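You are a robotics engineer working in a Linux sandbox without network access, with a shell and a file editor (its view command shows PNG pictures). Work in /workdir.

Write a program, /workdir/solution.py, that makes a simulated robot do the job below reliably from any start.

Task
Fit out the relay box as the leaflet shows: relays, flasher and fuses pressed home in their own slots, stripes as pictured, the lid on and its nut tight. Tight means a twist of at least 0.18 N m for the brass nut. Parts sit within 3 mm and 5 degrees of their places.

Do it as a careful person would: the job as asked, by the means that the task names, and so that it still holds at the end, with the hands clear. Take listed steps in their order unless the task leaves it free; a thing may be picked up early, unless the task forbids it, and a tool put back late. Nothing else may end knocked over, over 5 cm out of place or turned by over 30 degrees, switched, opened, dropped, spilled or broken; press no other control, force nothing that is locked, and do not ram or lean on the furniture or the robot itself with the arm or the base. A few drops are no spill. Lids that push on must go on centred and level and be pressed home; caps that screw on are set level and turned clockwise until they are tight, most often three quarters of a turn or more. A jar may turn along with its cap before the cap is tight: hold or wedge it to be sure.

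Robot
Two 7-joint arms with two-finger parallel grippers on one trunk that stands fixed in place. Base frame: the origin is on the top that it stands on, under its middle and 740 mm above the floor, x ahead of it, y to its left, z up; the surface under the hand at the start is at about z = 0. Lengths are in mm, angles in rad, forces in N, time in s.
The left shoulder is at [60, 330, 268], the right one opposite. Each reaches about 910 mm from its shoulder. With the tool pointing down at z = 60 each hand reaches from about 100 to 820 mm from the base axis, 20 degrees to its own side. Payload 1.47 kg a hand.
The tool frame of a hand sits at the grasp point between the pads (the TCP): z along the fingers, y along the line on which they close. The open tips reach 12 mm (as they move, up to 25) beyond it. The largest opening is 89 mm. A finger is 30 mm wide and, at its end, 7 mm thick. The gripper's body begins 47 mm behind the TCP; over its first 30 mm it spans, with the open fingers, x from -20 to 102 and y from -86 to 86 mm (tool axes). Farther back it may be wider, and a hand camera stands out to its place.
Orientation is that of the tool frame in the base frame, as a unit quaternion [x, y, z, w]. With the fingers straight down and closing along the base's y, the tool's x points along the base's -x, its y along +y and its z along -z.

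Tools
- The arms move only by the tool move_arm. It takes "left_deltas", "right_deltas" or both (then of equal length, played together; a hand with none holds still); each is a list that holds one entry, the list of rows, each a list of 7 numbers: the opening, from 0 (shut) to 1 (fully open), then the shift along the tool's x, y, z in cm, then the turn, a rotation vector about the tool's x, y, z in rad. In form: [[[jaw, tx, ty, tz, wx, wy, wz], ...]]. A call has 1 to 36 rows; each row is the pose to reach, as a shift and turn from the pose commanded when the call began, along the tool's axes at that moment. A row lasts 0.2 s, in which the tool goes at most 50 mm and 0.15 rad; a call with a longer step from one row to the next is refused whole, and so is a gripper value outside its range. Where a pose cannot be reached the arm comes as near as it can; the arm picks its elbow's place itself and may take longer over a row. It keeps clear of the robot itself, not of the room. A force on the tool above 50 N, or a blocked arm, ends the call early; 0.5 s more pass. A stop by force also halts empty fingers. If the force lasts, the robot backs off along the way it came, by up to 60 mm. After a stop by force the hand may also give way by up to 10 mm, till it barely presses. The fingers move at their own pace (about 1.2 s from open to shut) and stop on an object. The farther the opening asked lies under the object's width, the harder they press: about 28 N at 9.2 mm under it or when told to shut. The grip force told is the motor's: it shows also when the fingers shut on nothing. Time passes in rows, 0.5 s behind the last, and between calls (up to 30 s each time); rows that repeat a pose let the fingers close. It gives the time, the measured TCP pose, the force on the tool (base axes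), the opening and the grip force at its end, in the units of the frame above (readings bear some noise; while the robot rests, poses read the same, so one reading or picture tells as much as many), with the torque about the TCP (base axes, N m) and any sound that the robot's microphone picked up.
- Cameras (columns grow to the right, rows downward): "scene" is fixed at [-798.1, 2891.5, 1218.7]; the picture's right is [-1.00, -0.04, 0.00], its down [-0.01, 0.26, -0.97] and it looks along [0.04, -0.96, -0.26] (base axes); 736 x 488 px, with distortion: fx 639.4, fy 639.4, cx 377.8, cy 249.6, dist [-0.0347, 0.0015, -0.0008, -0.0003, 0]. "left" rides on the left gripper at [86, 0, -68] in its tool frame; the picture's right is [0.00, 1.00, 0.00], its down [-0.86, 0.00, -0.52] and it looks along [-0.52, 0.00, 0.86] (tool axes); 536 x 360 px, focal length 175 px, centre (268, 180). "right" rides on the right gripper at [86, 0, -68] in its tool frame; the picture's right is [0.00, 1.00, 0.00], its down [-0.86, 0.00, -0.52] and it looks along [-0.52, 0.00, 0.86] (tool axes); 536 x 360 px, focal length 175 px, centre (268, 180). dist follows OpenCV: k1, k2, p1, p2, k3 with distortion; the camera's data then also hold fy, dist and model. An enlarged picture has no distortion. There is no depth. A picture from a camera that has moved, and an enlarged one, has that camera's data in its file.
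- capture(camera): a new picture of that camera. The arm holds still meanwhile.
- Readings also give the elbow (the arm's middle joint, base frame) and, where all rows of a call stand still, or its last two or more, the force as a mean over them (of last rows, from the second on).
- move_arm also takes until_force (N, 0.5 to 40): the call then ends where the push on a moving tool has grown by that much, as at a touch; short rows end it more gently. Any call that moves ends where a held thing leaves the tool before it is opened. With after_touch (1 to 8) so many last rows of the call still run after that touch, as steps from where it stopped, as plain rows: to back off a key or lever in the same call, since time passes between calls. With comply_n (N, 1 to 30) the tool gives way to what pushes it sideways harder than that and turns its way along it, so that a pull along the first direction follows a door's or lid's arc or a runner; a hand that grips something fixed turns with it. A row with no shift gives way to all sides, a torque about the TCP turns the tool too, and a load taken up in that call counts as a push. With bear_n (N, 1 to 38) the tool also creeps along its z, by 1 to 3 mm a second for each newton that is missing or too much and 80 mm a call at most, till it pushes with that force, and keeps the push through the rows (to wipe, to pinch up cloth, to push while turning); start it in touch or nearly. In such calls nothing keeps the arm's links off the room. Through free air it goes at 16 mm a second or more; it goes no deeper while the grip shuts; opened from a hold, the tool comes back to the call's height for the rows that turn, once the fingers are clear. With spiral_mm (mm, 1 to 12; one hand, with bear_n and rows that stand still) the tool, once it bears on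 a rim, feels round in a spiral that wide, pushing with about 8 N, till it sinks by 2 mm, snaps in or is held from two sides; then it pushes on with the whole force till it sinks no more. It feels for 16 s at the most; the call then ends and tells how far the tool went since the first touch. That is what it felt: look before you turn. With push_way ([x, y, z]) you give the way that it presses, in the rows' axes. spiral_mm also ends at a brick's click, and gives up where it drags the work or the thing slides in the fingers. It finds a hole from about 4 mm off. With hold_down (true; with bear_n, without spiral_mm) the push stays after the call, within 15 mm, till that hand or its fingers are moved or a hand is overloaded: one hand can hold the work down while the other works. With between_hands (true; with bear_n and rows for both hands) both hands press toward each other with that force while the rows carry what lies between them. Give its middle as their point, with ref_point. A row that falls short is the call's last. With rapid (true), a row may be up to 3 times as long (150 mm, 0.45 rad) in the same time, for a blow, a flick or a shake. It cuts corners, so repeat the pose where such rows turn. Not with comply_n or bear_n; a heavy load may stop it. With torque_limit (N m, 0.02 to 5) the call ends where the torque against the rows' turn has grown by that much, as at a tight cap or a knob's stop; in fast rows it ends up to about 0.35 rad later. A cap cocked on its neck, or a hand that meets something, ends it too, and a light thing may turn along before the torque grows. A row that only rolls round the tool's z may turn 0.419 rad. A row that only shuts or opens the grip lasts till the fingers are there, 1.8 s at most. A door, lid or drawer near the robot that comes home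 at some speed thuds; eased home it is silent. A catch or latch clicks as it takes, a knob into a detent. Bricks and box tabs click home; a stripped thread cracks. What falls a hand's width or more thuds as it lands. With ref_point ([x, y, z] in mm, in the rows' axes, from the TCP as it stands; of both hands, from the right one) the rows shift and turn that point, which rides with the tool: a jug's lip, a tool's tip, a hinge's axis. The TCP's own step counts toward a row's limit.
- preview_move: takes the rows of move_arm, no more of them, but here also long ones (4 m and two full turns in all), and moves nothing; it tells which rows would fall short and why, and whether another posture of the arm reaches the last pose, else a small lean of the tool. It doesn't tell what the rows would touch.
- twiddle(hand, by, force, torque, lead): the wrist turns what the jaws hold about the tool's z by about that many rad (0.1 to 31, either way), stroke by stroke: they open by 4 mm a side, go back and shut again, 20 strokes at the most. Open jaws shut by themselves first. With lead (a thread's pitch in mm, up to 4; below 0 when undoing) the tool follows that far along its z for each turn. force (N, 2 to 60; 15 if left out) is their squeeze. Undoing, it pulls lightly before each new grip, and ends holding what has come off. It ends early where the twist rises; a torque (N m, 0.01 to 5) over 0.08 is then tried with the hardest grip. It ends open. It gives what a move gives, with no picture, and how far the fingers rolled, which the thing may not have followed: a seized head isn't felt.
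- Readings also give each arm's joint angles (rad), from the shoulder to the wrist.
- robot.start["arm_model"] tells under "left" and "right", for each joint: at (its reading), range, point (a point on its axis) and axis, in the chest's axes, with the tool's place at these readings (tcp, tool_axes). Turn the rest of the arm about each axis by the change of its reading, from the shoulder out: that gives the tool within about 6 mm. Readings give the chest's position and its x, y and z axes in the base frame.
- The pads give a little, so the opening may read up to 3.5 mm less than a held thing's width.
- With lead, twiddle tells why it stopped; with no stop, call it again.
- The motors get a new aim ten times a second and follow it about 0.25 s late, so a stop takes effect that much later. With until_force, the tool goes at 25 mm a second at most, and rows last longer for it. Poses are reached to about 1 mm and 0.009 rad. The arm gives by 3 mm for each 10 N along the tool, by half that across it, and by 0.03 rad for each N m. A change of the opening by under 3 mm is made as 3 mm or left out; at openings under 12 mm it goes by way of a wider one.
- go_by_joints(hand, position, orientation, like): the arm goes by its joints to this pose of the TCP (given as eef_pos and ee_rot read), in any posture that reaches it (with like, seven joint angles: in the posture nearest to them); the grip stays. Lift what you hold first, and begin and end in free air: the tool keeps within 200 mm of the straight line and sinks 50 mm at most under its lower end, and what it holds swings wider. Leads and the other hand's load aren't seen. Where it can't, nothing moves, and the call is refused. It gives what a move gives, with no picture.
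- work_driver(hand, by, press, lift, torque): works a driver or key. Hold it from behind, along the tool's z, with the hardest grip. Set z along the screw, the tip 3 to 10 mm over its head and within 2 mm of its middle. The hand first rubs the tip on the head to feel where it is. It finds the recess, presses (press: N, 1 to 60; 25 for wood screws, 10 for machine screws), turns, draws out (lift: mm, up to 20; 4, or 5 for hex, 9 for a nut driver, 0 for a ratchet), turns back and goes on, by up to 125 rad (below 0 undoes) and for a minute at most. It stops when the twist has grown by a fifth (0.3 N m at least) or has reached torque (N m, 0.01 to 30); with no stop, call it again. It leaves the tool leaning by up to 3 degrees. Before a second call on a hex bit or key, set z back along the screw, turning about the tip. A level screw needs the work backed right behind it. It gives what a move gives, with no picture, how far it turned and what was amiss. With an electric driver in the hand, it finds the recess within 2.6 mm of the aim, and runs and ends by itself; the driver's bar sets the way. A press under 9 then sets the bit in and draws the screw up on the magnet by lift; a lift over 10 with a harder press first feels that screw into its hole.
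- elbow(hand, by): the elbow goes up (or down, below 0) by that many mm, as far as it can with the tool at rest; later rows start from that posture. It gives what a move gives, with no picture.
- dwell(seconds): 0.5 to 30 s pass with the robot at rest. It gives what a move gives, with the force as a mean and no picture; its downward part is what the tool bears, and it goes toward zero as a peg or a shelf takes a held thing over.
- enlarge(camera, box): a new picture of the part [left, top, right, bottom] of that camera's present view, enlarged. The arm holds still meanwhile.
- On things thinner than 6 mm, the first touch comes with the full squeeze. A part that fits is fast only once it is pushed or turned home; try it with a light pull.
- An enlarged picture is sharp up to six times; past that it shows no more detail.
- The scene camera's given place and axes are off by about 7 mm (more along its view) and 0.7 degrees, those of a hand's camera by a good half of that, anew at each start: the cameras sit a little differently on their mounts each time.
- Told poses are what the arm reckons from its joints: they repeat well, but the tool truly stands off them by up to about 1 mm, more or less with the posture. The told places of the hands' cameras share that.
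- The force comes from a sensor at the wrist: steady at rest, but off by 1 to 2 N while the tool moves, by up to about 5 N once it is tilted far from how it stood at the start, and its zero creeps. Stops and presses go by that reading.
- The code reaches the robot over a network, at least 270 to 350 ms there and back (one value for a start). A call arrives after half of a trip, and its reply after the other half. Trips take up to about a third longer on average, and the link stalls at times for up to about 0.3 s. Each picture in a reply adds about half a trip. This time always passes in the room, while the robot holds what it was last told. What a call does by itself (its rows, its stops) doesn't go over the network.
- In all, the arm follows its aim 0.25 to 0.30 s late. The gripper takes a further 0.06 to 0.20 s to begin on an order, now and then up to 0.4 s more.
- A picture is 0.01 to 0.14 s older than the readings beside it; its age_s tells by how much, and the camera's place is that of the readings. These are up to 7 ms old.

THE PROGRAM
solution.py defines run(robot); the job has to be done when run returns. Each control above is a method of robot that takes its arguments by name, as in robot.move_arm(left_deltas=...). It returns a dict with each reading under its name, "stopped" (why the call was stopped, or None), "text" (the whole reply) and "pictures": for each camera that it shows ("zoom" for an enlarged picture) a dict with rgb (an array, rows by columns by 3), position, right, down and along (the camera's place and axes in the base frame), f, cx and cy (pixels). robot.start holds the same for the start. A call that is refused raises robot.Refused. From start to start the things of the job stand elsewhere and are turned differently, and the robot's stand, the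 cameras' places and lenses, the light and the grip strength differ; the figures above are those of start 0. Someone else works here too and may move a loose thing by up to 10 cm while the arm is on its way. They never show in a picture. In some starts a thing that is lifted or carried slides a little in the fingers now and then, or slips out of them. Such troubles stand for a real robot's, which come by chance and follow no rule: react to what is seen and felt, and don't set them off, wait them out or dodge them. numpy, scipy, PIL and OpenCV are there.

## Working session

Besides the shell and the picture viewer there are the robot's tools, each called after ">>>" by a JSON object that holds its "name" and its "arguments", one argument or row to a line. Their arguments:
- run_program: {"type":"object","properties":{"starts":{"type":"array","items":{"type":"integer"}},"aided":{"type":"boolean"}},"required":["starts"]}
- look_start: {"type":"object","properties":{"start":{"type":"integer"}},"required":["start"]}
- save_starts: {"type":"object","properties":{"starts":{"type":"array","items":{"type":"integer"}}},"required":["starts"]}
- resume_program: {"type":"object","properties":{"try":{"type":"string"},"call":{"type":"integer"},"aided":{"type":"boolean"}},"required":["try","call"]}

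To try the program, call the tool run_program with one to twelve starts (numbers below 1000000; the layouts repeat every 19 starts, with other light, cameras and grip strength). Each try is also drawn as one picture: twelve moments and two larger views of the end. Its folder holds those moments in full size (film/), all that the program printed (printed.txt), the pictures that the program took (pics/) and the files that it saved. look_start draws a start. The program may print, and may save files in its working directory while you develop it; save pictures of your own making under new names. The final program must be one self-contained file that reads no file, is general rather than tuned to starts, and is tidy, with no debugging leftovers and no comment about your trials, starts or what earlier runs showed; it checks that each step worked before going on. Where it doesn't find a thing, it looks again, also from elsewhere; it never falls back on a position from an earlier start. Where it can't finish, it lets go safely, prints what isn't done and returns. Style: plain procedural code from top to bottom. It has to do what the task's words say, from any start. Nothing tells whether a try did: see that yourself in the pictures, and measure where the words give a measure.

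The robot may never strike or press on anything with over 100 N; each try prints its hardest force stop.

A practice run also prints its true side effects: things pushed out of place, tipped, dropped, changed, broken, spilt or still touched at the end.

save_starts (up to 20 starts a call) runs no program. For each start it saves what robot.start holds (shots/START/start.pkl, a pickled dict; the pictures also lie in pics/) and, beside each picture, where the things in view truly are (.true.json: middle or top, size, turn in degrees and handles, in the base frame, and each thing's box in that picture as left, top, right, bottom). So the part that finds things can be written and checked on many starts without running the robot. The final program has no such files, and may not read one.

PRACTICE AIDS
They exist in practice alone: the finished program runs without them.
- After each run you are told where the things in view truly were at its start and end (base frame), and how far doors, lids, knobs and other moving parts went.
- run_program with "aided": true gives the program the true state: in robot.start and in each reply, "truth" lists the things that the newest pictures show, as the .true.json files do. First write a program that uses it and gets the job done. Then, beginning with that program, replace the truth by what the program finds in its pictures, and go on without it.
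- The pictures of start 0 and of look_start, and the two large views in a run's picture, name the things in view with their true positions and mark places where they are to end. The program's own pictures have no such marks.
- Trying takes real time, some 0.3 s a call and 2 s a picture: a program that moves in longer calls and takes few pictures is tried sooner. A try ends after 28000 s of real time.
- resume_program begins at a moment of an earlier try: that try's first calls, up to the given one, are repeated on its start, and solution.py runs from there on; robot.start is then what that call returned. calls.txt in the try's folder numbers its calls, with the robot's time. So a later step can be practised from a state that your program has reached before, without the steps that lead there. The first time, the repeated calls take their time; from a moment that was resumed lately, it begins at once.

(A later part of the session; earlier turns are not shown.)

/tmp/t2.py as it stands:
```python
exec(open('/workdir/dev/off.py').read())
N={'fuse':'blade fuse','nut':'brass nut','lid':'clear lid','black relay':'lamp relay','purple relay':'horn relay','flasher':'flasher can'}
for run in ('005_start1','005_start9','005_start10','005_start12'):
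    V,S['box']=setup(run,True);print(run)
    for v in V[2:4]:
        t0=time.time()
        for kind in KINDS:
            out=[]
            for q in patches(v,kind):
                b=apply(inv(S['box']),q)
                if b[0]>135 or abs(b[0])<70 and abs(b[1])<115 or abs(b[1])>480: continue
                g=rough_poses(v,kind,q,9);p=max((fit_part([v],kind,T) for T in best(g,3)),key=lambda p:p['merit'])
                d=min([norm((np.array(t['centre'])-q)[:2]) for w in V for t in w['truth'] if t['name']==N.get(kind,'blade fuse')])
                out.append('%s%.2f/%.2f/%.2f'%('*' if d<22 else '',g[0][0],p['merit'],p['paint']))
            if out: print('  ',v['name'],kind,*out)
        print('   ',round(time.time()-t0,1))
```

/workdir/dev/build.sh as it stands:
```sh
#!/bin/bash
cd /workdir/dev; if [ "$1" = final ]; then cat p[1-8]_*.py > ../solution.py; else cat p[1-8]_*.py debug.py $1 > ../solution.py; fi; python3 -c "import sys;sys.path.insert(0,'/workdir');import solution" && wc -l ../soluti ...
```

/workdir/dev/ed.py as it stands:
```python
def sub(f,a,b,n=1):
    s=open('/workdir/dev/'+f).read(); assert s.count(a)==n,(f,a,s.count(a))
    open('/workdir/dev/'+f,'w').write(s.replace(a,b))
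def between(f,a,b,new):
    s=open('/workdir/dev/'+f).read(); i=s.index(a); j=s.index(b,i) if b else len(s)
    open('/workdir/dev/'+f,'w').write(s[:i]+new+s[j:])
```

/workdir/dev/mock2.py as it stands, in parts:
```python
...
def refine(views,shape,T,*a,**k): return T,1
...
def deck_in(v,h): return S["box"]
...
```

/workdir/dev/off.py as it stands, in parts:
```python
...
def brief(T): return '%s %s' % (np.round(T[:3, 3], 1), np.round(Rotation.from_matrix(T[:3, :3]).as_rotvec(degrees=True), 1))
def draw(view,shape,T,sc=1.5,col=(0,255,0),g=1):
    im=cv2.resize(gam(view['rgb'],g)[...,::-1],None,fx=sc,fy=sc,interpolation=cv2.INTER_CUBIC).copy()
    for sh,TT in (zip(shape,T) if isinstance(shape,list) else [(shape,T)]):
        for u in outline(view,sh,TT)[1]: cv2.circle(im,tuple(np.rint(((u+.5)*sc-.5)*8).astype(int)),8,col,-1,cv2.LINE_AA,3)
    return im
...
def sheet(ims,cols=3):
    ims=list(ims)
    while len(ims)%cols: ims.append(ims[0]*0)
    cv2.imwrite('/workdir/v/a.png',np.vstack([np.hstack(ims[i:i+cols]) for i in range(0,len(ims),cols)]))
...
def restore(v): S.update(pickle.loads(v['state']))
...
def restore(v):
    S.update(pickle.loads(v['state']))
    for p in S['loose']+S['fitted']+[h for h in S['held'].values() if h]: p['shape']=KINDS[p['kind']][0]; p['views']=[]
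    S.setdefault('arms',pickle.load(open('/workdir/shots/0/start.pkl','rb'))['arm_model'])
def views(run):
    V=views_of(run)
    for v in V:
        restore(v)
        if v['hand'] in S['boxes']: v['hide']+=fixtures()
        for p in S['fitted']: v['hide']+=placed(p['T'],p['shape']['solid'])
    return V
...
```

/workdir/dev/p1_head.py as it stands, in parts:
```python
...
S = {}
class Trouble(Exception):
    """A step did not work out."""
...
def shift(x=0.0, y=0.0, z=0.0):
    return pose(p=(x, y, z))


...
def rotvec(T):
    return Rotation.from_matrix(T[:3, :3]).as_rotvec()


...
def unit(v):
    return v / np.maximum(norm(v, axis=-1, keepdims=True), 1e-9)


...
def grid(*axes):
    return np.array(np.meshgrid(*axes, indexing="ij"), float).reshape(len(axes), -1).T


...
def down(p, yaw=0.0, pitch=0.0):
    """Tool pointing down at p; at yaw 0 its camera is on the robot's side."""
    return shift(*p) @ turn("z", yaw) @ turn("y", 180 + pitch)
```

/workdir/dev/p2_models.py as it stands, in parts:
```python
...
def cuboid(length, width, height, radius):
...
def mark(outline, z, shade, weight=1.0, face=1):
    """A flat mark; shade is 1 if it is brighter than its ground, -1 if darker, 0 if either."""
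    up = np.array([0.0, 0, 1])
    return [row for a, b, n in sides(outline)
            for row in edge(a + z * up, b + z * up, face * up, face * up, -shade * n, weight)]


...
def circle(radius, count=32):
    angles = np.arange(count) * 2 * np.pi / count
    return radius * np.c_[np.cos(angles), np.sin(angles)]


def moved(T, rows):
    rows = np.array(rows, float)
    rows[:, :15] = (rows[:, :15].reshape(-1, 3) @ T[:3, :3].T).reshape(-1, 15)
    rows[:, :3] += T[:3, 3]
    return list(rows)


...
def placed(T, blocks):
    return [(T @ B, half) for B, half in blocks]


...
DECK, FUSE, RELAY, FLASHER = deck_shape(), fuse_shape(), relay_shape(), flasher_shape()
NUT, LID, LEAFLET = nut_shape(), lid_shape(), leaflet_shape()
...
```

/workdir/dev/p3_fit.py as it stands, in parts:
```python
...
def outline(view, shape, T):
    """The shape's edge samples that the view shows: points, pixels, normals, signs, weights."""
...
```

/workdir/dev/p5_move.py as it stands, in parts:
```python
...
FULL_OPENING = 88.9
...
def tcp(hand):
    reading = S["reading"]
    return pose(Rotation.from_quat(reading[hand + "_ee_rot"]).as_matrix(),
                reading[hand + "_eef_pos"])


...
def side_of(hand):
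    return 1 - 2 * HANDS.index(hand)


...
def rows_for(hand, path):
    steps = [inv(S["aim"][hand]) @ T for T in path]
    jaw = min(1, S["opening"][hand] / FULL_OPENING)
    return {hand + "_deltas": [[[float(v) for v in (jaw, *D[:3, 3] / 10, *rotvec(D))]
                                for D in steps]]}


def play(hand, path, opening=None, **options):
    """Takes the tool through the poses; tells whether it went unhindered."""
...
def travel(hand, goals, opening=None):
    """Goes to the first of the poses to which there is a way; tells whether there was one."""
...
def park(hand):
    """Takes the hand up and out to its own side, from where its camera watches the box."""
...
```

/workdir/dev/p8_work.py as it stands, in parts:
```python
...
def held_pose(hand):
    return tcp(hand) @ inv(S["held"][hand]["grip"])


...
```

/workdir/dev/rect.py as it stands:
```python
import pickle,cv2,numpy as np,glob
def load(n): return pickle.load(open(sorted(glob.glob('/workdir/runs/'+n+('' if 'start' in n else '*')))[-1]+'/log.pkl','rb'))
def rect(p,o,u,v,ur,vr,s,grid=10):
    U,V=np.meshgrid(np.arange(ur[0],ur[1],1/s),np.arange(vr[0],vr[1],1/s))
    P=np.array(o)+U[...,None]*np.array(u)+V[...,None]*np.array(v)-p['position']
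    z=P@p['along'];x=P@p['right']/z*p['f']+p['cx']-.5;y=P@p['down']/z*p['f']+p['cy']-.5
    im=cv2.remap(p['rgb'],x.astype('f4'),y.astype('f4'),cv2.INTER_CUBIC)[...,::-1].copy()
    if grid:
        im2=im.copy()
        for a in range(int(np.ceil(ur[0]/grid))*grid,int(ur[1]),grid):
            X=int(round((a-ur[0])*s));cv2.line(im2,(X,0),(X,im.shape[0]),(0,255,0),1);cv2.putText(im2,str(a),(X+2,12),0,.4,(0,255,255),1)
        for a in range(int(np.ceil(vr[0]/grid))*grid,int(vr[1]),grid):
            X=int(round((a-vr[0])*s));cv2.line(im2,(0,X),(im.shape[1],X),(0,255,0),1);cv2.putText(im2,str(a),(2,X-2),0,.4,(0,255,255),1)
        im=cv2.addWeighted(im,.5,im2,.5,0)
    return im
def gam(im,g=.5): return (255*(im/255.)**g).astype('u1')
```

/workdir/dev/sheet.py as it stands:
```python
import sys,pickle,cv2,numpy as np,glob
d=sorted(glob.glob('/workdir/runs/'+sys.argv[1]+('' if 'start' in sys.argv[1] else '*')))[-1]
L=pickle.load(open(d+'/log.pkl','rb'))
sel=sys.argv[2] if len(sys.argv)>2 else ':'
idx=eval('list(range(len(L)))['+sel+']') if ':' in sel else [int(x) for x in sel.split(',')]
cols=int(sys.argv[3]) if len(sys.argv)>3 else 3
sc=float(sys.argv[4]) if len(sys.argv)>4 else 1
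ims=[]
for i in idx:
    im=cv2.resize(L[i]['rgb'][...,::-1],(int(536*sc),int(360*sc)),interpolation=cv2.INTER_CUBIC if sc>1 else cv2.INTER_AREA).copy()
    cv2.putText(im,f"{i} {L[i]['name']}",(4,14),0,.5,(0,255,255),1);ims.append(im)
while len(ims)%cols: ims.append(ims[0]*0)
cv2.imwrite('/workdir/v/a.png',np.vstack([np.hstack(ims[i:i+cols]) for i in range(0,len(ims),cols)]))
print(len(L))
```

```bash
cd /workdir && grep preview runs/012_start24/notes.txt | sed -e 's/  */ /g' | cut -c1-260 | head -5; for r in 010_start0 010_start1 010_start13 010_start9; do echo $r; grep -c "meet the robot" runs/$r/notes.txt; grep -c "at its end" runs/$r/notes.txt; done; grep -h "meet the robot" runs/010_start*/notes.txt | sed -e 's/  */ /g' -e 's/hand would fall short: row//' | awk '{print}' | cut -c1-100 | head -40; grep -h 'mv[0-9]* [lr] \[ *3[12][0-9]\.[0-9]* *-\?5[67]' runs/010_start1/notes.txt | sed -e 's/  */ /g' | cut -c1-120 | head -20
```

```text
[4 #4] preview l 26 [320. 520. 300.] l0 c-135 left hand would fall short: row 24, 25, 26 (row 24: the arm would meet the robot's body; short by 3.0 mm and 1.728 rad; another posture of the arm reaches the last pose)
[4 #5] preview l 26 [320. 520. 300.] l0 c-135 left hand would fall short: row 24, 25, 26 (row 24: the arm would meet the robot's body; short by 3.0 mm and 1.728 rad; another posture of the arm reaches the last pose)
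[4 #6] preview l 26 [320. 520. 300.] l0 c-135 left hand would fall short: row 24, 25, 26 (row 24: the arm would meet the robot's body; short by 3.0 mm and 1.728 rad; another posture of the arm reaches the last pose)
[4 #7] preview l 26 [320. 520. 300.] l0 c-135 left hand would fall short: row 24, 25, 26 (row 24: the arm would meet the robot's body; short by 5.0 mm and 1.798 rad; another posture of the arm reaches the last pose)
[4 #8] preview r 26 [ 320. -520. 300.] l0 c135 right hand would fall short: row 24, 25, 26 (row 24: the arm would meet the robot's body; short by 3.0 mm and 1.728 rad; another posture of the arm reaches the last pose)
010_start0
24
66
010_start1
9
21
010_start13
54
82
010_start9
46
6
[482 #320] preview l 25 [316.1 329. 37.7] l0 c-112 left  14, 15, 16, 17, 18, 19, 20, 21, 22, 23, 24,
[558 #363] preview l 15 [ 238.4 -138.7 38.2] l0 c30 left  13, 14, 15 (row 13: the arm would meet the
[558 #364] preview l 16 [ 238.4 -138.7 38.2] l0 c30 left  13, 14, 15, 16 (row 13: the arm would meet
[558 #365] preview l 17 [ 238.4 -138.7 38.2] l0 c30 left  14, 15, 16, 17 (row 14: the arm would meet
[558 #366] preview l 18 [ 238.4 -138.7 38.2] l0 c30 left  14, 15, 16, 17, 18 (row 14: the arm would 
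[558 #367] preview l 15 [208.3 41.3 38.2] l0 c30 left  13, 14, 15 (row 13: the arm would meet the ro
[558 #368] preview l 16 [208.3 41.3 38.2] l0 c30 left  13, 14, 15, 16 (row 13: the arm would meet th
[558 #369] preview l 17 [208.3 41.3 38.2] l0 c30 left  14, 15, 16, 17 (row 14: the arm would meet th
[558 #370] preview l 18 [208.3 41.3 38.2] l0 c30 left  14, 15, 16, 17, 18 (row 14: the arm would mee
[1205 #842] preview r 18 [ 306.1 -339.5 300. ] l15 c-90 right  13, 14, 15, 16, 17 (row 13: the arm w
[1205 #843] preview r 18 [ 306.1 -339.5 300. ] l15 c-90 right  13, 14, 15, 16, 17 (row 13: the arm w
[1205 #844] preview r 18 [ 306.1 -339.5 300. ] l15 c-90 right  13, 14, 15, 16, 17 (row 13: the arm w
[1205 #845] preview r 18 [ 306.1 -339.5 300. ] l15 c-90 right  13, 14, 15, 16, 17, 18 (row 13: the a
[1205 #846] preview r 16 [ 306.1 -339.5 300. ] l15 c-120 right  13, 14, 15, 16 (row 13: the arm woul
[1205 #847] preview r 16 [ 306.1 -339.5 300. ] l15 c-120 right  13, 14, 15, 16 (row 13: the arm woul
[1205 #848] preview r 16 [ 306.1 -339.5 300. ] l15 c-120 right  13, 14, 15, 16 (row 13: the arm woul
[1205 #849] preview r 16 [ 306.1 -339.5 300. ] l15 c-120 right  13, 14, 15, 16 (row 13: the arm woul
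[1273 #880] preview r 25 [ 236.1 -219.5 300. ] l15 c-170 right  24, 25 (row 24: the arm would meet t
[1273 #881] preview r 25 [ 236.1 -219.5 300. ] l15 c-170 right  24, 25 (row 24: the arm would meet t
[1273 #882] preview r 25 [ 236.1 -219.5 300. ] l15 c-170 right  24, 25 (row 24: the arm would meet t
[1273 #883] preview r 25 [ 236.1 -219.5 300. ] l15 c-170 right  24, 25 (row 24: the arm would meet t
[1361 #924] preview l 25 [ 202.2 -337.2 42.6] l0 c110 left  25 (row 25: the arm would meet the robot
[1361 #925] preview l 27 [ 202.2 -337.2 42.6] l0 c110 left  27 (row 27: the arm would meet the robot
[1361 #926] preview l 18 [ 202.2 -337.2 42.6] l0 c110 left  18 (row 18: the arm would meet the robot
[1701 #1172] preview l 24 [196.6 -18.3 39.7] l0 c0 left  16, 17, 18, 19, 20, 21, 22, 23, 24 (row 16:
[1823 #1253] preview l 17 [194.6 -24.3 38.1] l0 c-0 left  14, 15, 16, 17 (row 14: the arm would meet
[1823 #1254] preview l 18 [194.6 -24.3 38.1] l0 c-0 left  14, 15, 16, 17, 18 (row 14: the arm would 
[1823 #1255] preview l 19 [194.6 -24.3 38.1] l0 c-0 left  15, 16, 17, 18, 19 (row 15: the arm would 
[1823 #1256] preview l 20 [194.6 -24.3 38.1] l0 c-0 left  15, 16, 17, 18, 19, 20 (row 15: the arm wo
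[1823 #1257] preview l 17 [ 194.4 -114.3 38.1] l0 c-0 left  14, 15, 16, 17 (row 14: the arm would me
[1823 #1258] preview l 18 [ 194.4 -114.3 38.1] l0 c-0 left  14, 15, 16, 17, 18 (row 14: the arm woul
[1823 #1259] preview l 19 [ 194.4 -114.3 38.1] l0 c-0 left  15, 16, 17, 18, 19 (row 15: the arm woul
[1823 #1260] preview l 20 [ 194.4 -114.3 38.1] l0 c-0 left  15, 16, 17, 18, 19, 20 (row 15: the arm 
[711 #491] preview r 18 [223. 10. 44.9] l0 c0 right  12, 13, 14, 15, 16, 17, 18 (row 12: the arm wou
[711 #492] preview r 19 [223. 10. 44.9] l0 c0 right  13, 14, 15, 16, 17, 18, 19 (row 13: the arm wou
[711 #493] preview r 20 [223. 10. 44.9] l0 c0 right  13, 14, 15, 16, 17, 18, 19, 20 (row 13: the arm
[711 #494] preview r 21 [223. 10. 44.9] l0 c0 right  14, 15, 16, 17, 18, 19, 20, 21 (row 14: the arm
[711 #495] preview r 18 [ 223.2 -110. 44.9] l0 c0 right  12, 13, 14, 15, 18 (row 12: the arm would m
[711 #496] preview r 19 [ 223.2 -110. 44.9] l0 c0 right  13, 14, 15, 16, 19 (row 13: the arm would m
[711 #497] preview r 20 [ 223.2 -110. 44.9] l0 c0 right  13, 14, 15, 16, 17, 18, 19, 20 (row 13: the
[10 #7] mv10 l [319.2 570.1 289.6] l0 c90 F [0.0, 0.1, 0.0] w 88.9 j7 -1.7 
[32 #21] mv11 r [ 319.1 -570.6 291. ] l0 c-120 F [-0.1, -0.1, 0.2] w 88.9 j7 -1.5 
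[81 #41] mv10 l [320.6 569.1 290. ] l0 c90 F [0.2, -0.2, 0.2] w 88.9 j7 -1.5 
[105 #49] mv10 r [ 320.5 -569.9 289.4] l0 c-90 F [-0.1, 0.0, 0.3] w 88.9 j7 -2.0 
[392 #251] mv17 l [321.6 569.5 290.2] l0 c-0 F [0.1, -0.5, 0.3] w 45.2 j7 2.7 
[471 #319] mv14 r [ 317.9 -570.4 290.8] l0 c-90 F [-0.1, 0.1, 0.4] w 0.0 j7 -1.9 
[1350 #943] mv2 l [319.8 570. 290.5] l0 c90 F [0.2, 0.1, 0.4] w 45.2 j7 -1.6 
[1389 #975] mv16 r [ 318.8 -571.2 289.8] l0 c90 F [0.4, 0.2, 0.9] w 0.0 j7 1.0 
[1498 #1035] mv19 l [319.7 570.9 288.6] l0 c90 F [0.3, -0.3, 0.3] w 37.2 j7 -1.7 
[1541 #1061] mv16 r [ 320. -570.1 290.2] l0 c30 F [0.5, 0.6, 1.0] w 45.2 j7 1.9 
[1624 #1115] mv17 l [320.1 569.7 291.6] l0 c-0 F [0.1, -0.4, 0.4] w 45.2 j7 2.6 
[1660 #1142] mv15 r [ 319. -569. 291.3] l0 c90 F [0.8, 0.3, 0.7] w 0.0 j7 0.8 
[1726 #1185] mv18 r [ 320.3 -570.5 289.7] l0 c90 F [0.8, 0.8, 1.0] w 23.6 j7 0.8 
[1766 #1211] mv17 l [322. 570.1 290.9] l0 c-0 F [0.3, -0.4, 0.7] w 45.2 j7 2.5 
[1800 #1239] mv12 r [ 319.1 -569.1 289.8] l0 c90 F [0.6, 0.6, 0.8] w 0.0 j7 0.7 
[1842 #1267] mv20 l [320.3 570. 290.2] l0 c-60 F [0.9, -0.6, 0.7] w 42.2 j7 1.6 
[1887 #1293] mv16 r [ 320.9 -570.4 291.1] l0 c-150 F [0.5, 0.6, 0.8] w 45.2 j7 -1.1 
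[1925 #1323] mv19 l [322.2 569.1 290.8] l0 c-90 F [0.7, -0.4, 0.9] w 0.0 j7 1.2 
[2003 #1381] mv13 r [ 321. -570.9 289.6] l0 c-180 F [0.8, 0.6, 0.8] w 0.0 j7 -0.7 
[2243 #1440] mv14 l [319.9 568.5 289.3] l0 c150 F [0.4, -1.2, 1.0] w 0.0 j7 -1.1 
```

```bash
cd /workdir && python3 - <<'EOF'
exec(open('dev/ed.py').read())
between('p5_move.py','def rows_for(','def play(','''def rows_for(hand, path):
    """The rows for a path; their turns run on past half a turn without a jump."""
    jaw, rows, w = min(1, S["opening"][hand] / FULL_OPENING), [], np.zeros(3)
    for T in path:
        D = inv(S["aim"][hand]) @ T
        axis = unit(rotvec(D))
        w = rotvec(D) + axis * 2 * np.pi * round(axis @ (w - rotvec(D)) / (2 * np.pi))
        rows.append([float(v) for v in (jaw, *D[:3, 3] / 10, *w)])
    return {hand + "_deltas": [rows]}


''')
EOF
dev/build.sh x1.py
```

```text
1781 ../solution.py
```

>>> {"name": "run_program", "arguments": {
  "starts": [24],
  "aided": true
}}

```text
start 24: the program ran to its end; ended at 34 s after 35 calls; force stops 0; side effects: none; picture: runs/013_start24/film.png
truly, at the start (base frame, mm): clear lid middle [307.0, -263.0, 43.0], turned -90.0 degrees; blade fuse middle [406.0, 350.0, 10.0], turned 0.0 degrees; blade fuse middle [355.0, 351.0, 17.0], turned -53.0 degrees; blade fuse middle [239.0, 223.0, 17.0], turned -117.0 degrees; blade fuse middle [269.0, 312.0, 17.0], turned 50.0 degrees; blade fuse middle [188.0, 111.0, 17.0], turned -58.0 degrees; blade fuse middle [193.0, 64.0, 17.0], turned 133.0 degrees; lamp relay middle [312.0, 325.0, 38.0], turned -90.0 degrees; lamp relay middle [312.0, 157.0, 38.0], turned 0.0 degrees; horn relay middle [312.0, 269.0, 38.0], turned -180.0 degrees; flasher can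 middle [312.0, 213.0, 41.0], turned -90.0 degrees; brass nut middle [154.0, -126.0, 20.0], turned -117.0 degrees; wiring leaflet middle [525.0, -39.0, 133.0], turned -91.0 degrees; relay box middle [297.0, 0.0, 69.0], turned -90.0 degrees; wiring board middle [262.0, 0.0, 15.0], turned -90.0 degrees; ignition coil box middle [252.0, 475.0, 28.0], turned -84.0 degrees
truly, at the end (base frame, mm): clear lid middle [307.0, -263.0, 43.0], turned -90.0 degrees; blade fuse middle [406.0, 350.0, 10.0], turned 0.0 degrees; blade fuse middle [355.0, 351.0, 17.0], turned -53.0 degrees; blade fuse middle [239.0, 223.0, 17.0], turned -117.0 degrees; blade fuse middle [269.0, 312.0, 17.0], turned 50.0 degrees; blade fuse middle [188.0, 111.0, 17.0], turned -58.0 degrees; blade fuse middle [193.0, 64.0, 17.0], turned 133.0 degrees; lamp relay middle [312.0, 325.0, 38.0], turned -90.0 degrees; lamp relay middle [312.0, 157.0, 38.0], turned 0.0 degrees; horn relay middle [312.0, 269.0, 38.0], turned -180.0 degrees; flasher can middle [312.0, 213.0, 41.0], turned -90.0 degrees; brass nut middle [154.0, -126.0, 20.0], turned -117.0 degrees; red tape gun middle [265.0, -475.0, 29.0], turned 0.0 degrees; ignition coil box middle [252.0, 475.0, 28.0], turned -84.0 degrees; brake cylinder middle [152.0, 470.0, 23.0], turned -102.0 degrees
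```

```bash
cd /workdir && grep '\*' runs/013_start24/notes.txt | sed -e 's/  */ /g' | cut -c1-200; python3 dev/sheet.py 013_start24 1,2,3,4,5,6,7,8 4 0.8
```

```text
[4 #3] *box [294. -10. 58.] [0. 0. 0.]
[13 #6] *go True [0.033, -0.639, -0.501, 2.323, -0.297, 1.4, 0.459] [-77.0, 359.9, 531.0]
[21 #9] *go True [-0.293, -0.559, -0.262, 2.327, -0.14, 1.363, 0.3] [-52.0, -309.9, 542.9]
[21 #12] *try left 320 520 340 None
[21 #13] *try left 320 520 380 None
[21 #14] *try left 320 520 420 None
[21 #15] *try left 320 520 460 None
[21 #16] *try left 320 570 340 None
[21 #17] *try left 380 520 380 None
[21 #18] *try left 260 520 340 None
[21 #21] *try right 320 520 340 None
[21 #22] *try right 320 520 380 None
[21 #23] *try right 320 520 420 None
[21 #24] *try right 320 520 460 None
[21 #25] *try right 320 570 340 None
[21 #26] *try right 380 520 380 None
[21 #27] *try right 260 520 340 None
[30 #29] *go True [0.061, -0.625, -0.489, 2.199, -0.283, 1.513, 0.368] [-72.1, 363.1, 533.0]
[33 #33] *go True [-0.269, -0.56, -0.269, 2.213, -0.136, 1.47, 0.211] [-52.1, -313.1, 543.0]
[33 #35] *END
9
```

View /workdir/v/a.png

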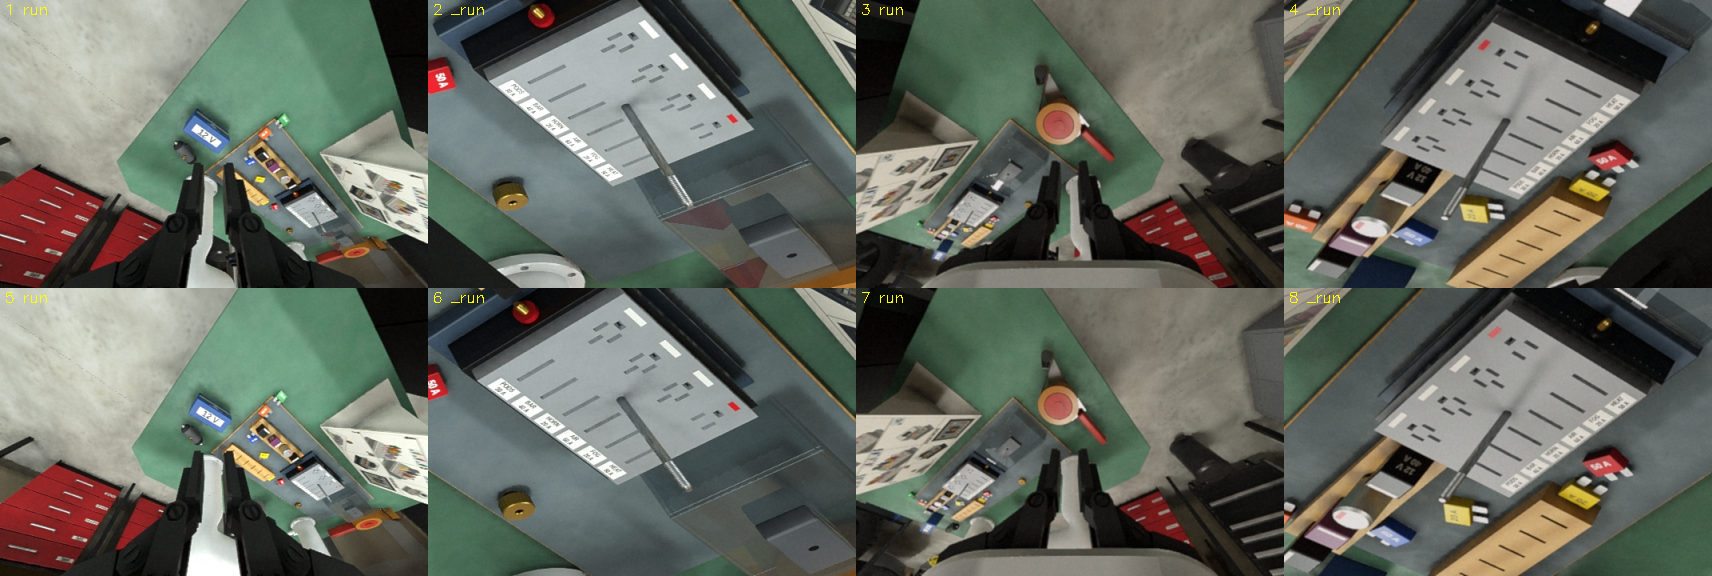

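```bash
cd /workdir && python3 - <<'EOF'
exec(open('dev/ed.py').read())
between('p5_move.py','def park(',None,'''def park(hand):
    """Takes the hand up and out to its own side, from where its camera watches the box."""
    side = side_of(hand)
    goals = [down((320, side * y, z), side * yaw)
             for y, z, yaw in ((520, 340, 210), (550, 300, 215), (570, 290, 120))]
    if all(norm((T - tcp(hand))[:3, 3]) > 5 for T in goals) and not travel(hand, goals, 15):
        raise Trouble("the %s hand has no way out" % hand)
''')
EOF
echo 'PLUGS = [PLUGS[0], PLUGS[4]]' > dev/x2.py; dev/build.sh x2.py
```

```text
1750 ../solution.py
```

>>> {"name": "run_program", "arguments": {
  "starts": [24],
  "aided": true
}}

```text
start 24: the program ran to its end; ended at 848 s after 396 calls; force stops 0; side effects: none; picture: runs/014_start24/film.png
truly, at the start (base frame, mm): clear lid middle [307.0, -263.0, 43.0], turned -90.0 degrees; blade fuse middle [406.0, 350.0, 10.0], turned 0.0 degrees; blade fuse middle [355.0, 351.0, 17.0], turned -53.0 degrees; blade fuse middle [239.0, 223.0, 17.0], turned -117.0 degrees; blade fuse middle [269.0, 312.0, 17.0], turned 50.0 degrees; blade fuse middle [188.0, 111.0, 17.0], turned -58.0 degrees; blade fuse middle [193.0, 64.0, 17.0], turned 133.0 degrees; lamp relay middle [312.0, 325.0, 38.0], turned -90.0 degrees; lamp relay middle [312.0, 157.0, 38.0], turned 0.0 degrees; horn relay middle [312.0, 269.0, 38.0], turned -180.0 degrees; flasher can middle [312.0, 213.0, 41.0], turned -90.0 degrees; brass nut middle [154.0, -126.0, 20.0], turned -117.0 degrees; wiring leaflet middle [525.0, -39.0, 133.0], turned -91.0 degrees; relay box middle [297.0, 0.0, 69.0], turned -90.0 degrees; wiring board middle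 [262.0, 0.0, 15.0], turned -90.0 degrees; ignition coil box middle [252.0, 475.0, 28.0], turned -84.0 degrees
truly, at the end (base frame, mm): clear lid middle [298.0, 1.0, 80.0], turned -90.0 degrees; blade fuse middle [275.0, 73.0, 63.0], turned 90.0 degrees; blade fuse middle [355.0, 351.0, 17.0], turned -52.0 degrees; blade fuse middle [239.0, 223.0, 17.0], turned -117.0 degrees; blade fuse middle [270.0, 313.0, 17.0], turned 51.0 degrees; blade fuse middle [188.0, 111.0, 17.0], turned -57.0 degrees; blade fuse middle [194.0, 65.0, 17.0], turned 129.0 degrees; lamp relay middle [326.0, 69.0, 66.0], turned -90.0 degrees; lamp relay middle [312.0, 157.0, 38.0], turned 0.0 degrees; horn relay middle [312.0, 269.0, 38.0], turned 180.0 degrees; flasher can middle [312.0, 213.0, 41.0], turned -90.0 degrees; brass nut middle [297.0, 0.0, 118.0], turned -136.0 degrees; red tape gun middle [265.0, -475.0, 29.0], turned 0.0 degrees; ignition coil box middle [252.0, 475.0, 28.0], turned -84.0 degrees; brake cylinder middle [152.0, 470.0, 23.0], turned -102.0 degrees
The relay box is fitted out.
```

```bash
cd /workdir; grep -n '\*\|grip \|pressed' runs/014_start24/notes.txt | sed -e 's/  */ /g' | cut -c1-190; grep -c preview runs/014_start24/notes.txt
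```

```text
4:[4 #3] *box [294. -10. 58.] [0. 0. 0.]
17:[32 #20] *calibrate right [297.1 0.7 58. ] [ 0. 0. -0.1] [0.3 0.2 0.6] [0.2 0.2 0.3]
29:[61 #36] *calibrate left [297.6 -1.1 58. ] [ 0. 0. -0.2] [ 0.2 -1.6 11.3] [-0.3 0. 0.2]
30:[61 #36] *leaflet [429.3 -37.5 0.5] [ 0. 2. -1.3] 0.7349499644717045
36:[65 #42] *survey left ((55, 230, 370), 25, 17) 23.5s 
55:[105 #52] *survey right ((55, 230, 370), 25, 17) 16.6s 
67:[105 #52] *STEP black relay [29. 69. 0.]
85:[136 #60] *examine black relay [313. 324. 43.] -> black relay [313. 325. 43.] z[-0. -0. 1.] m0.96 14.4s
92:[161 #67] *picked black relay l fit cost 0.2 w28 gap4.5 [312.6 324.7 68. ] l0 c180
97:[164 #72] grip err [-0.7 -0.6 -0.2] mid [ 0.14 -0.12 -0.28] rot [-0.09 -0.07 -0.08] score [0.8 0.79 0.54 0.8 ]
102:[169 #76] grip err [-0.8 -0.3 -0.4] mid [-0.19 0.01 0.09] rot [-0.04 -0.56 -0.05] score [0.78 0.77 0.78 0.77]
111:[180 #83] pressed 12 height 5.4
118:[188 #89] pressed 32 height 0.3
120:[190 #90] *inserted snaps 1
131:[203 #100] *top 1.5 snaps 1
132:[203 #100] *STEP green fuse [-22. 72.5 0. ]
138:[207 #105] *examine green fuse [414. 349. 4.] -> green fuse [412. 349. 7.] z[ 0.95 0. -0.33] m0.79 1.6s
145:[221 #112] *picked green fuse l lay cost 4.0 w29 gap4.5 [419.8 348.7 29.4] l4 c179
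168:[261 #133] *examine green fuse [378. 233. 17.] -> green fuse [377. 234. 16.] z[ 0.87 -0.5 -0. ] m0.95 5.4s
175:[278 #140] *picked green fuse l lay cost 3.4 w29 gap4.5 [370.2 237.4 37.4] l0 c150
194:[318 #161] *examine green fuse [167. -25. 19.] -> green fuse [167. -26. 16.] z[ 0.87 0.5 -0. ] m0.86 1.1s
201:[331 #168] *picked green fuse l pass cost 2.8 w29 gap4.5 [151.7 -34.8 37.3] l0 c30
206:[341 #173] grip err [ 1.7 -0.6 -1.3] mid [-0.33 -0.85 0.54] rot [ 0.12 -0.76 -0.25] score [0.72 0.32 0.72 0.69]
219:[363 #188] grip err [-0.2 0.4 -0.7] mid [-0.88 0. 0.54] rot [ 0.02 0.44 -0.04] score [0.76 0.76 0.75 0.75]
224:[367 #192] grip err [ 0.5 0.9 -0.2] mid [ 0.4 -0.43 -0.6 ] rot [ 0.17 -0.04 -0.14] score [0.75 0.73 0.75 0.75]
233:[379 #199] pressed 12 height 8.4
242:[388 #207] pressed 32 height 0.5
244:[390 #208] *inserted snaps 2
255:[403 #218] *top 0.5 snaps 2
256:[403 #218] *STEP lid [ 0. 0. 43.]
265:[408 #223] *examine lid [ 308. -263. 68.] -> lid [ 307. -263. 69.] z[-0. 0. 1.] m0.69 5.3s
272:[426 #230] *picked lid r fit cost 0.8 w40 gap4.5 [ 306.9 -262.9 89.2] l0 c90
277:[432 #235] grip err [-0.6 0.8 1.7] mid [ 1.24 -0.27 1.18] rot [ 0.15 -0.46 0.17] score [0.5 0.4 0.4 0.46]
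282:[438 #239] grip err [ 1.2 -0.1 -0.4] mid [-1.37 0.73 2.62] rot [ 0.6 0.3 -0.11] score [0.63 0.37 0.35 0.41]
287:[441 #243] grip err [ 0.5 0.1 -1. ] mid [-0.44 0.03 -0.16] rot [ 0.09 0.09 -0.02] score [0.64 0.58 0.33 0.63]
294:[451 #248] pressed 12 height 50.4
303:[461 #256] pressed 25 height 42.1
305:[462 #257] *inserted snaps 2
329:[492 #280] *top 0.9 snaps 2
330:[492 #280] *STEP nut [ 0. 0. 53.]
339:[501 #290] *survey left ((-40, 290, 300), 90, 15) 4.9s 
350:[518 #300] *survey right ((-40, 290, 300), 90, 15) 0.6s 
361:[530 #310] *survey left ((-110, 170, 300), 170, 15) 5.7s 
381:[544 #315] *examine nut [295. 197. 38.] -> None 17.1s
397:[566 #320] *examine nut [294. 236. 40.] -> None 14.4s
406:[587 #330] *survey right ((-110, 170, 300), 170, 15) 1.8s 
418:[602 #341] *survey left ((20, 120, 260), 45, 25) 4.1s 
428:[622 #349] *examine nut [ 154. -127. 20.] -> nut [ 154. -125. 20.] z[ 0. -0. 1.] m0.77 2.3s
435:[636 #356] *picked nut r fit cost 0.1 w27 gap4.5 [ 154. -125.2 42.6] l0 c-90
440:[640 #361] grip err [-1. 0.5 0.5] mid [ 0.31 -0.85 -0.14] rot [-0.34 0.57 -0.01] score [0.77 0.78 0.78 0.76]
445:[644 #365] grip err [-1.3 0.6 -0.4] mid [-0.31 -0.33 -0.09] rot [-0.22 0.2 -0.01] score [0.79 0.79 0.79 0.78]
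456:[658 #374] pressed 8 height 59.2
458:[660 #375] *inserted snaps 2
477:[842 #393] *top 1.0 snaps 2
480:[848 #396] *END
0
```

```bash
cd /workdir && sed -n '50,66p;272,288p' runs/014_start24/notes.txt | sed -e 's/  */ /g' | cut -c1-150 | grep -v ' mv'; cat dev/t3.py; cat dev/t2.py
```

```text
[105 #49] pic 15 r survey
[105 #50] pic 16 r survey
[105 #51] pic 17 r survey
[105 #52] pic 18 r survey
[105 #52] *survey right ((55, 230, 370), 25, 17) 16.6s 
 yellow fuse [246. 225. 16.] z[ 0.86 0.51 -0. ] m1.00
 black relay [313. 324. 43.] z[-0. -0. 1.] m0.98
 purple relay [313. 268. 43.] z[0. 0. 1.] m0.97
 black relay [313. 156. 43.] z[0. 0. 1.] m0.92
 blue fuse [269. 305. 16.] z[-0.22 -0.97 -0. ] m0.89
 red fuse [200. 62. 16.] z[ 0.94 -0.33 -0. ] m0.88
 orange fuse [356. 356. 17.] z[-0.12 0.93 0.34] m0.87
 flasher [310. 211. 33.] z[0.26 0.04 0.96] m0.80
 green fuse [414. 349. 4.] z[ 0.99 -0.12 -0. ] m0.79
 lid [ 308. -263. 68.] z[-0.2 0.06 0.98] m0.97 
 hints [('yellow fuse', 202, 112, 23), ('black relay', 308, 114, 25), ('red fuse', 199, 77, 20)]
[426 #230] *picked lid r fit cost 0.8 w40 gap4.5 [ 306.9 -262.9 89.2] l0 c90
[432 #233] pic 49 r hover
[432 #234] pic 50 r measure_grip
[432 #235] pic 51 l measure_grip
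[432 #235] grip err [-0.6 0.8 1.7] mid [ 1.24 -0.27 1.18] rot [ 0.15 -0.46 0.17] score [0.5 0.4 0.4 0.46]
[438 #237] pic 52 r hover
[438 #238] pic 53 r measure_grip
[438 #239] pic 54 l measure_grip
[438 #239] grip err [ 1.2 -0.1 -0.4] mid [-1.37 0.73 2.62] rot [ 0.6 0.3 -0.11] score [0.63 0.37 0.35 0.41]
[441 #241] pic 55 r hover
[441 #242] pic 56 r measure_grip
[441 #243] pic 57 l measure_grip
[441 #243] grip err [ 0.5 0.1 -1. ] mid [-0.44 0.03 -0.16] rot [ 0.09 0.09 -0.02] score [0.64 0.58 0.33 0.63]
[441 #243] hover [-0.1 0.2 -0.4] [ 0. 0. 180.] deck 0.63
exec(open('/workdir/dev/off.py').read())
V=views(sys.argv[1]); ims=[]
for i in map(int,sys.argv[2].split(',')):
    v=V[i]; restore(v); h=v['hand']; held=S['held'][h]; sh=held['shape']; T=v['tcp'][h]@inv(held['grip'])
    print(i,held['kind'],brief(inv(held['grip'])),held['width'],v['width'][h])
    ims.append(draw(v,sh,T,1.2))
    j=i+1
    restore(V[j]); T2=v['tcp'][h]@inv(S['held'][h]['grip']); print('   ',brief(inv(S['held'][h]['grip'])))
    ims.append(draw(v,sh,T2,1.2))
sheet(ims,2)
exec(open('/workdir/dev/off.py').read())
V=[v for v in views(sys.argv[1]) if v['name']=='survey'][:8]
for v in V:
    restore(v); S['loose']=[]; t=time.time()
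    for k in KINDS:
        for p in sightings(v,k,False): print('  ',partstr(p))
    print(round(time.time()-t,1))
sheet([v['rgb'][...,::-1] for v in V],2)
```

```bash
cd /workdir && cat > dev/t3.py <<'EOF'
exec(open('/workdir/dev/off.py').read())
# t3.py RUN PICS : PICS = indices of the first of the two measure_grip pictures; draws the fit that followed
V=views(sys.argv[1]); ims=[]
for i in map(int,sys.argv[2].split(',')):
    v=V[i]; h=v['hand']; restore(V[min(i+2,len(V)-1)]); held=S['held'][h]
    if not held: restore(v); held=S['held'][h]
    sh=held['shape']; T=v['tcp'][h]@inv(held['grip'])
    print(i,held['kind'],brief(inv(held['grip'])),held['width'],v['width'][h])
    ims+=[draw(v,sh,T,1),draw(V[i+1],sh,T,1)]
ims+=[V[int(i)]['rgb'][...,::-1] for i in sys.argv[3].split(',')] if len(sys.argv)>3 else []
sheet(ims,3 if len(ims)%3==0 else 2)
EOF
python3 dev/t3.py 014_start24 50,53 15,12
```

```text
50 lid [ 1.7 -0.3 26.7] [126.7 127.    0.7] 40 40.1
53 lid [ 0.3  0.4 29.3] [-127.2 -127.3   -1.1] 40 40.1
```

View /workdir/v/a.png

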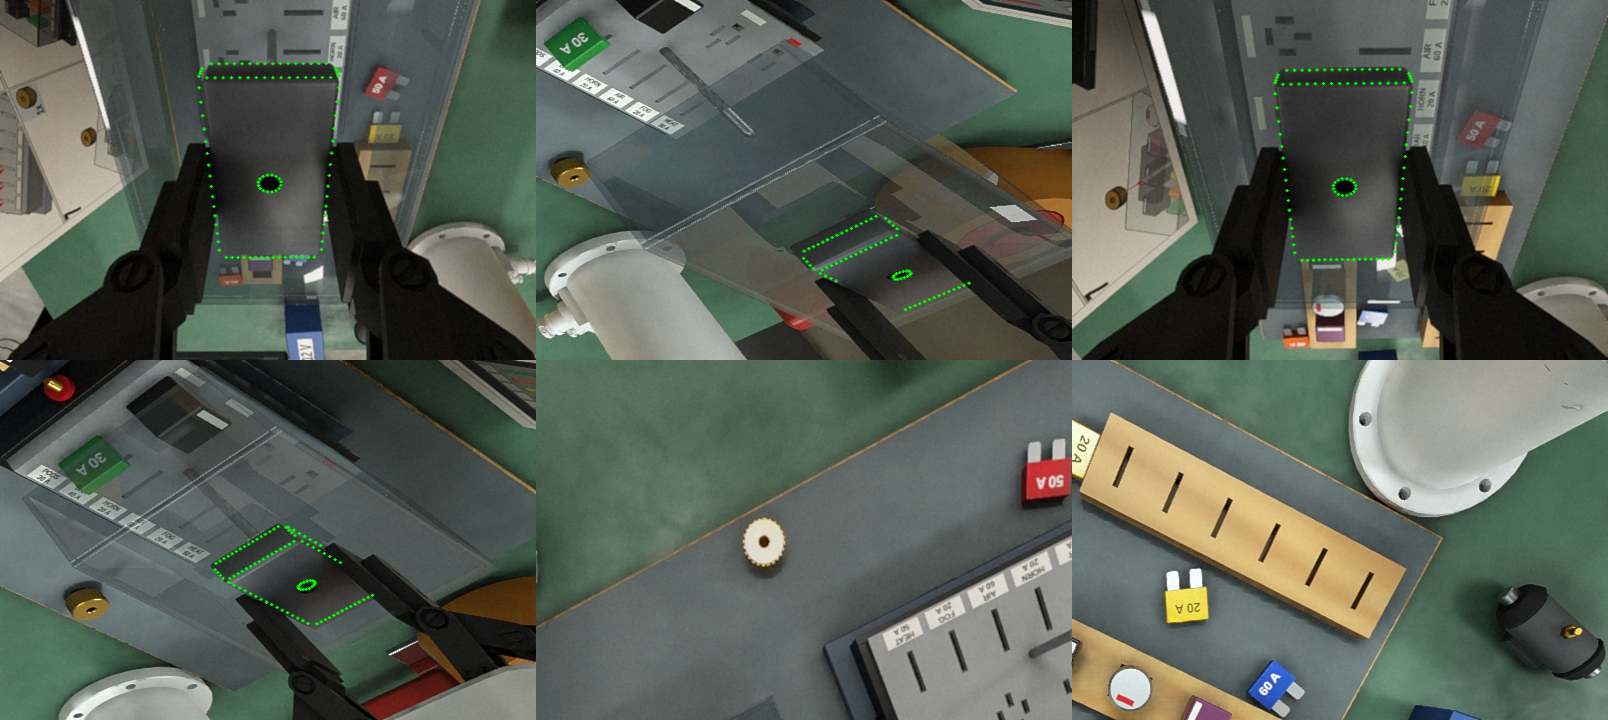

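```bash
cd /workdir && cat > dev/t8.py <<'EOF'
exec(open('/workdir/dev/off.py').read())
V=views('014_start24'); ims=[]
for i in (49,52,55):
    restore(V[i]); h='right'; S['reading']=pickle.loads(V[i]['state'])['reading']
    T=held_pose(h)
    for v in (V[i],V[i+2]):
        vv=dict(v,hide=v['hide']+placed(T,LID['solid'])); known=S['boxes'][v['hand']]
        b,s=refine([vv],DECK,known,(2,2,.7,.1,.1,.4)); print(i,v['hand'],'deck',brief(inv(known)@b),round(s,2),len(outline(vv,DECK,b)[0]))
        if i==49: ims.append(draw(vv,DECK,b,1.3))
    for v in (V[i+1],V[i+2]):
        t,s=refine([v],LID,T,(3,3,3,1,1,1),reaches=(4,3,2,1.5,1,.7,.5)); print('   lid',v['hand'],brief(inv(tcp(h))@t),round(s,2))
        if i==49: ims.append(draw(v,LID,t,1.3))
sheet(ims,2)
EOF
python3 dev/t8.py
```

```text
49 right deck [-0.   0.3 -0.2] [-0.  0.  0.] 0.93 324
49 left deck [-1.9  0.7  0.9] [-0.1  0.1  0.1] 0.83 411
   lid right [ 0.4  0.2 28.5] [126.8 126.9   0.6] 0.49
   lid left [-2.1  0.2 25.8] [-126.4 -125.8    2.3] 0.61
52 right deck [-0.2  0.1 -0.4] [-0. -0. -0.] 0.97 275
52 left deck [-1.8  1.2  1.3] [-0.1  0.1  0. ] 0.76 496
   lid right [ 0.2  0.3 29.5] [126.8 127.4   0.2] 0.59
   lid left [ 2.3  1.6 28.2] [126.8 127.2   0.8] 0.7
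55 right deck [-0.1  0.2 -0.4] [-0.  0. -0.] 0.96 280
55 left deck [-1.8  1.1  1.1] [-0.   0.1  0. ] 0.77 496
   lid right [ 0.2  0.3 29. ] [-126.9 -127.3   -2. ] 0.58
   lid left [ 2.   1.8 28.2] [-127.  -127.1   -0.6] 0.67
```

View /workdir/v/a.png

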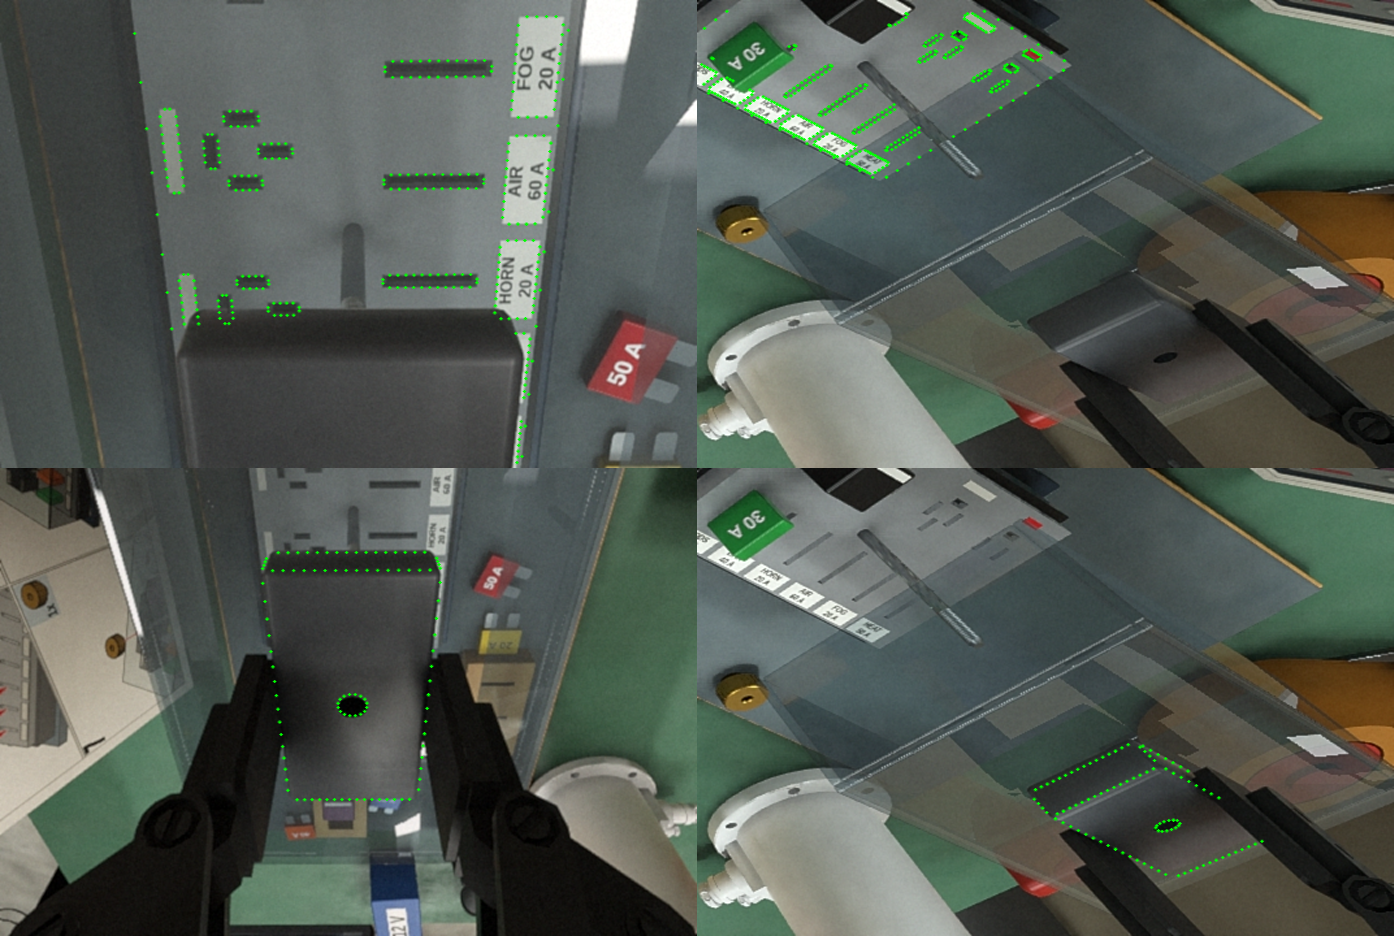

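```bash
cd /workdir && cat > dev/t8.py <<'EOF'
exec(open('/workdir/dev/off.py').read())
V=views('014_start24'); sets=[]
for i in (49,52,55):
    restore(V[i]); h='right'
    T=held_pose(h); box=deck_in(V[i],h); v=dict(V[i+2]); v['told']=box@inv(deck_in(v,h))@v['told']
    sets.append(([V[i+1],v],T,tcp(h)))
ex=[v for v in V[44:49] if v['name'] in('close_views','pick_up')]; print(len(ex))
restore(V[48]); T=[p for p in S['loose'] if p['kind']=='lid'][0]['T']; sets.append((ex,T,np.eye(4)))
def shape(w,l,hh,r,cre=True):
    rows=moved(shift(z=10-hh),cuboid(w,l,hh,r))+mark(circle(3.9,16),10,0,2)
    return dict(LID,edges=np.array(rows))
res=[]
for w,l,hh,r in grid((39.8,40.2),(79.4,80.2),(10,11,12,13),(1.5,2.2,3,4)):
    sh=shape(w,l,hh,r); f=[refine(vs,sh,T,(3,3,3,1,1,1)) for vs,T,tool in sets]
    res.append((np.mean([x[1] for x in f]),w,l,hh,r,np.round([x[1] for x in f],2),[np.round((inv(s[2])@x[0])[:3,3],1) for s,x in zip(sets,f)]))
res.sort(key=lambda r:-r[0])
for r in res[:8]+[r for r in res if r[1:5]==(39.8,79.4,10,1.5)]: print(round(r[0],3),*r[1:6],*r[6])
EOF
python3 dev/t8.py
```

```text
3
0.628 40.2 79.4 13.0 2.2 [0.56 0.5  0.78 0.67] [ 0.8 -0.2 27.2] [ 0.4  0.1 28.6] [-0.3  0.3 29.1] [ 307.  -262.7   63.9]
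0.627 39.8 79.4 13.0 1.5 [0.47 0.63 0.76 0.65] [ 0.6 -0.3 26.9] [ 0.1  0.2 29. ] [-0.5  0.3 29. ] [ 306.8 -262.7   63.7]
0.624 39.8 79.4 13.0 2.2 [0.56 0.49 0.78 0.66] [ 0.8 -0.2 27.2] [ 0.9  0.3 28.1] [-0.3  0.4 29.1] [ 306.8 -262.7   63.9]
0.621 40.2 79.4 13.0 3.0 [0.54 0.5  0.73 0.71] [ 1.2 -0.2 26.7] [ 0.4  0.4 28.3] [-0.   0.5 29.2] [ 307.  -262.7   64.1]
0.618 39.8 80.2 13.0 3.0 [0.52 0.5  0.75 0.7 ] [ 0.8  0.2 27. ] [ 0.8  0.5 28. ] [-0.3  0.6 29.1] [ 306.6 -262.5   63.1]
0.616 39.8 80.2 13.0 4.0 [0.56 0.44 0.72 0.75] [ 1.2  0.2 26.6] [ 1.9  0.3 26.9] [ 0.   0.6 29.2] [ 306.5 -262.6   63.3]
0.614 40.2 80.2 13.0 3.0 [0.54 0.46 0.77 0.69] [ 0.8 -0.2 27. ] [ 0.9  0.2 28. ] [-0.4  0.4 29. ] [ 306.8 -262.5   63.4]
0.611 40.2 80.2 13.0 4.0 [0.55 0.45 0.72 0.72] [ 1.3  0.1 26.5] [ 1.8  0.4 26.9] [ 0.   0.6 29.2] [ 306.8 -262.6   63.4]
0.534 39.8 79.4 10.0 1.5 [0.48 0.43 0.63 0.6 ] [ 1.7 -0.4 26.7] [ 2.2 -0.  27.4] [-0.1  0.4 29.1] [ 306.8 -262.7   63.4]
```

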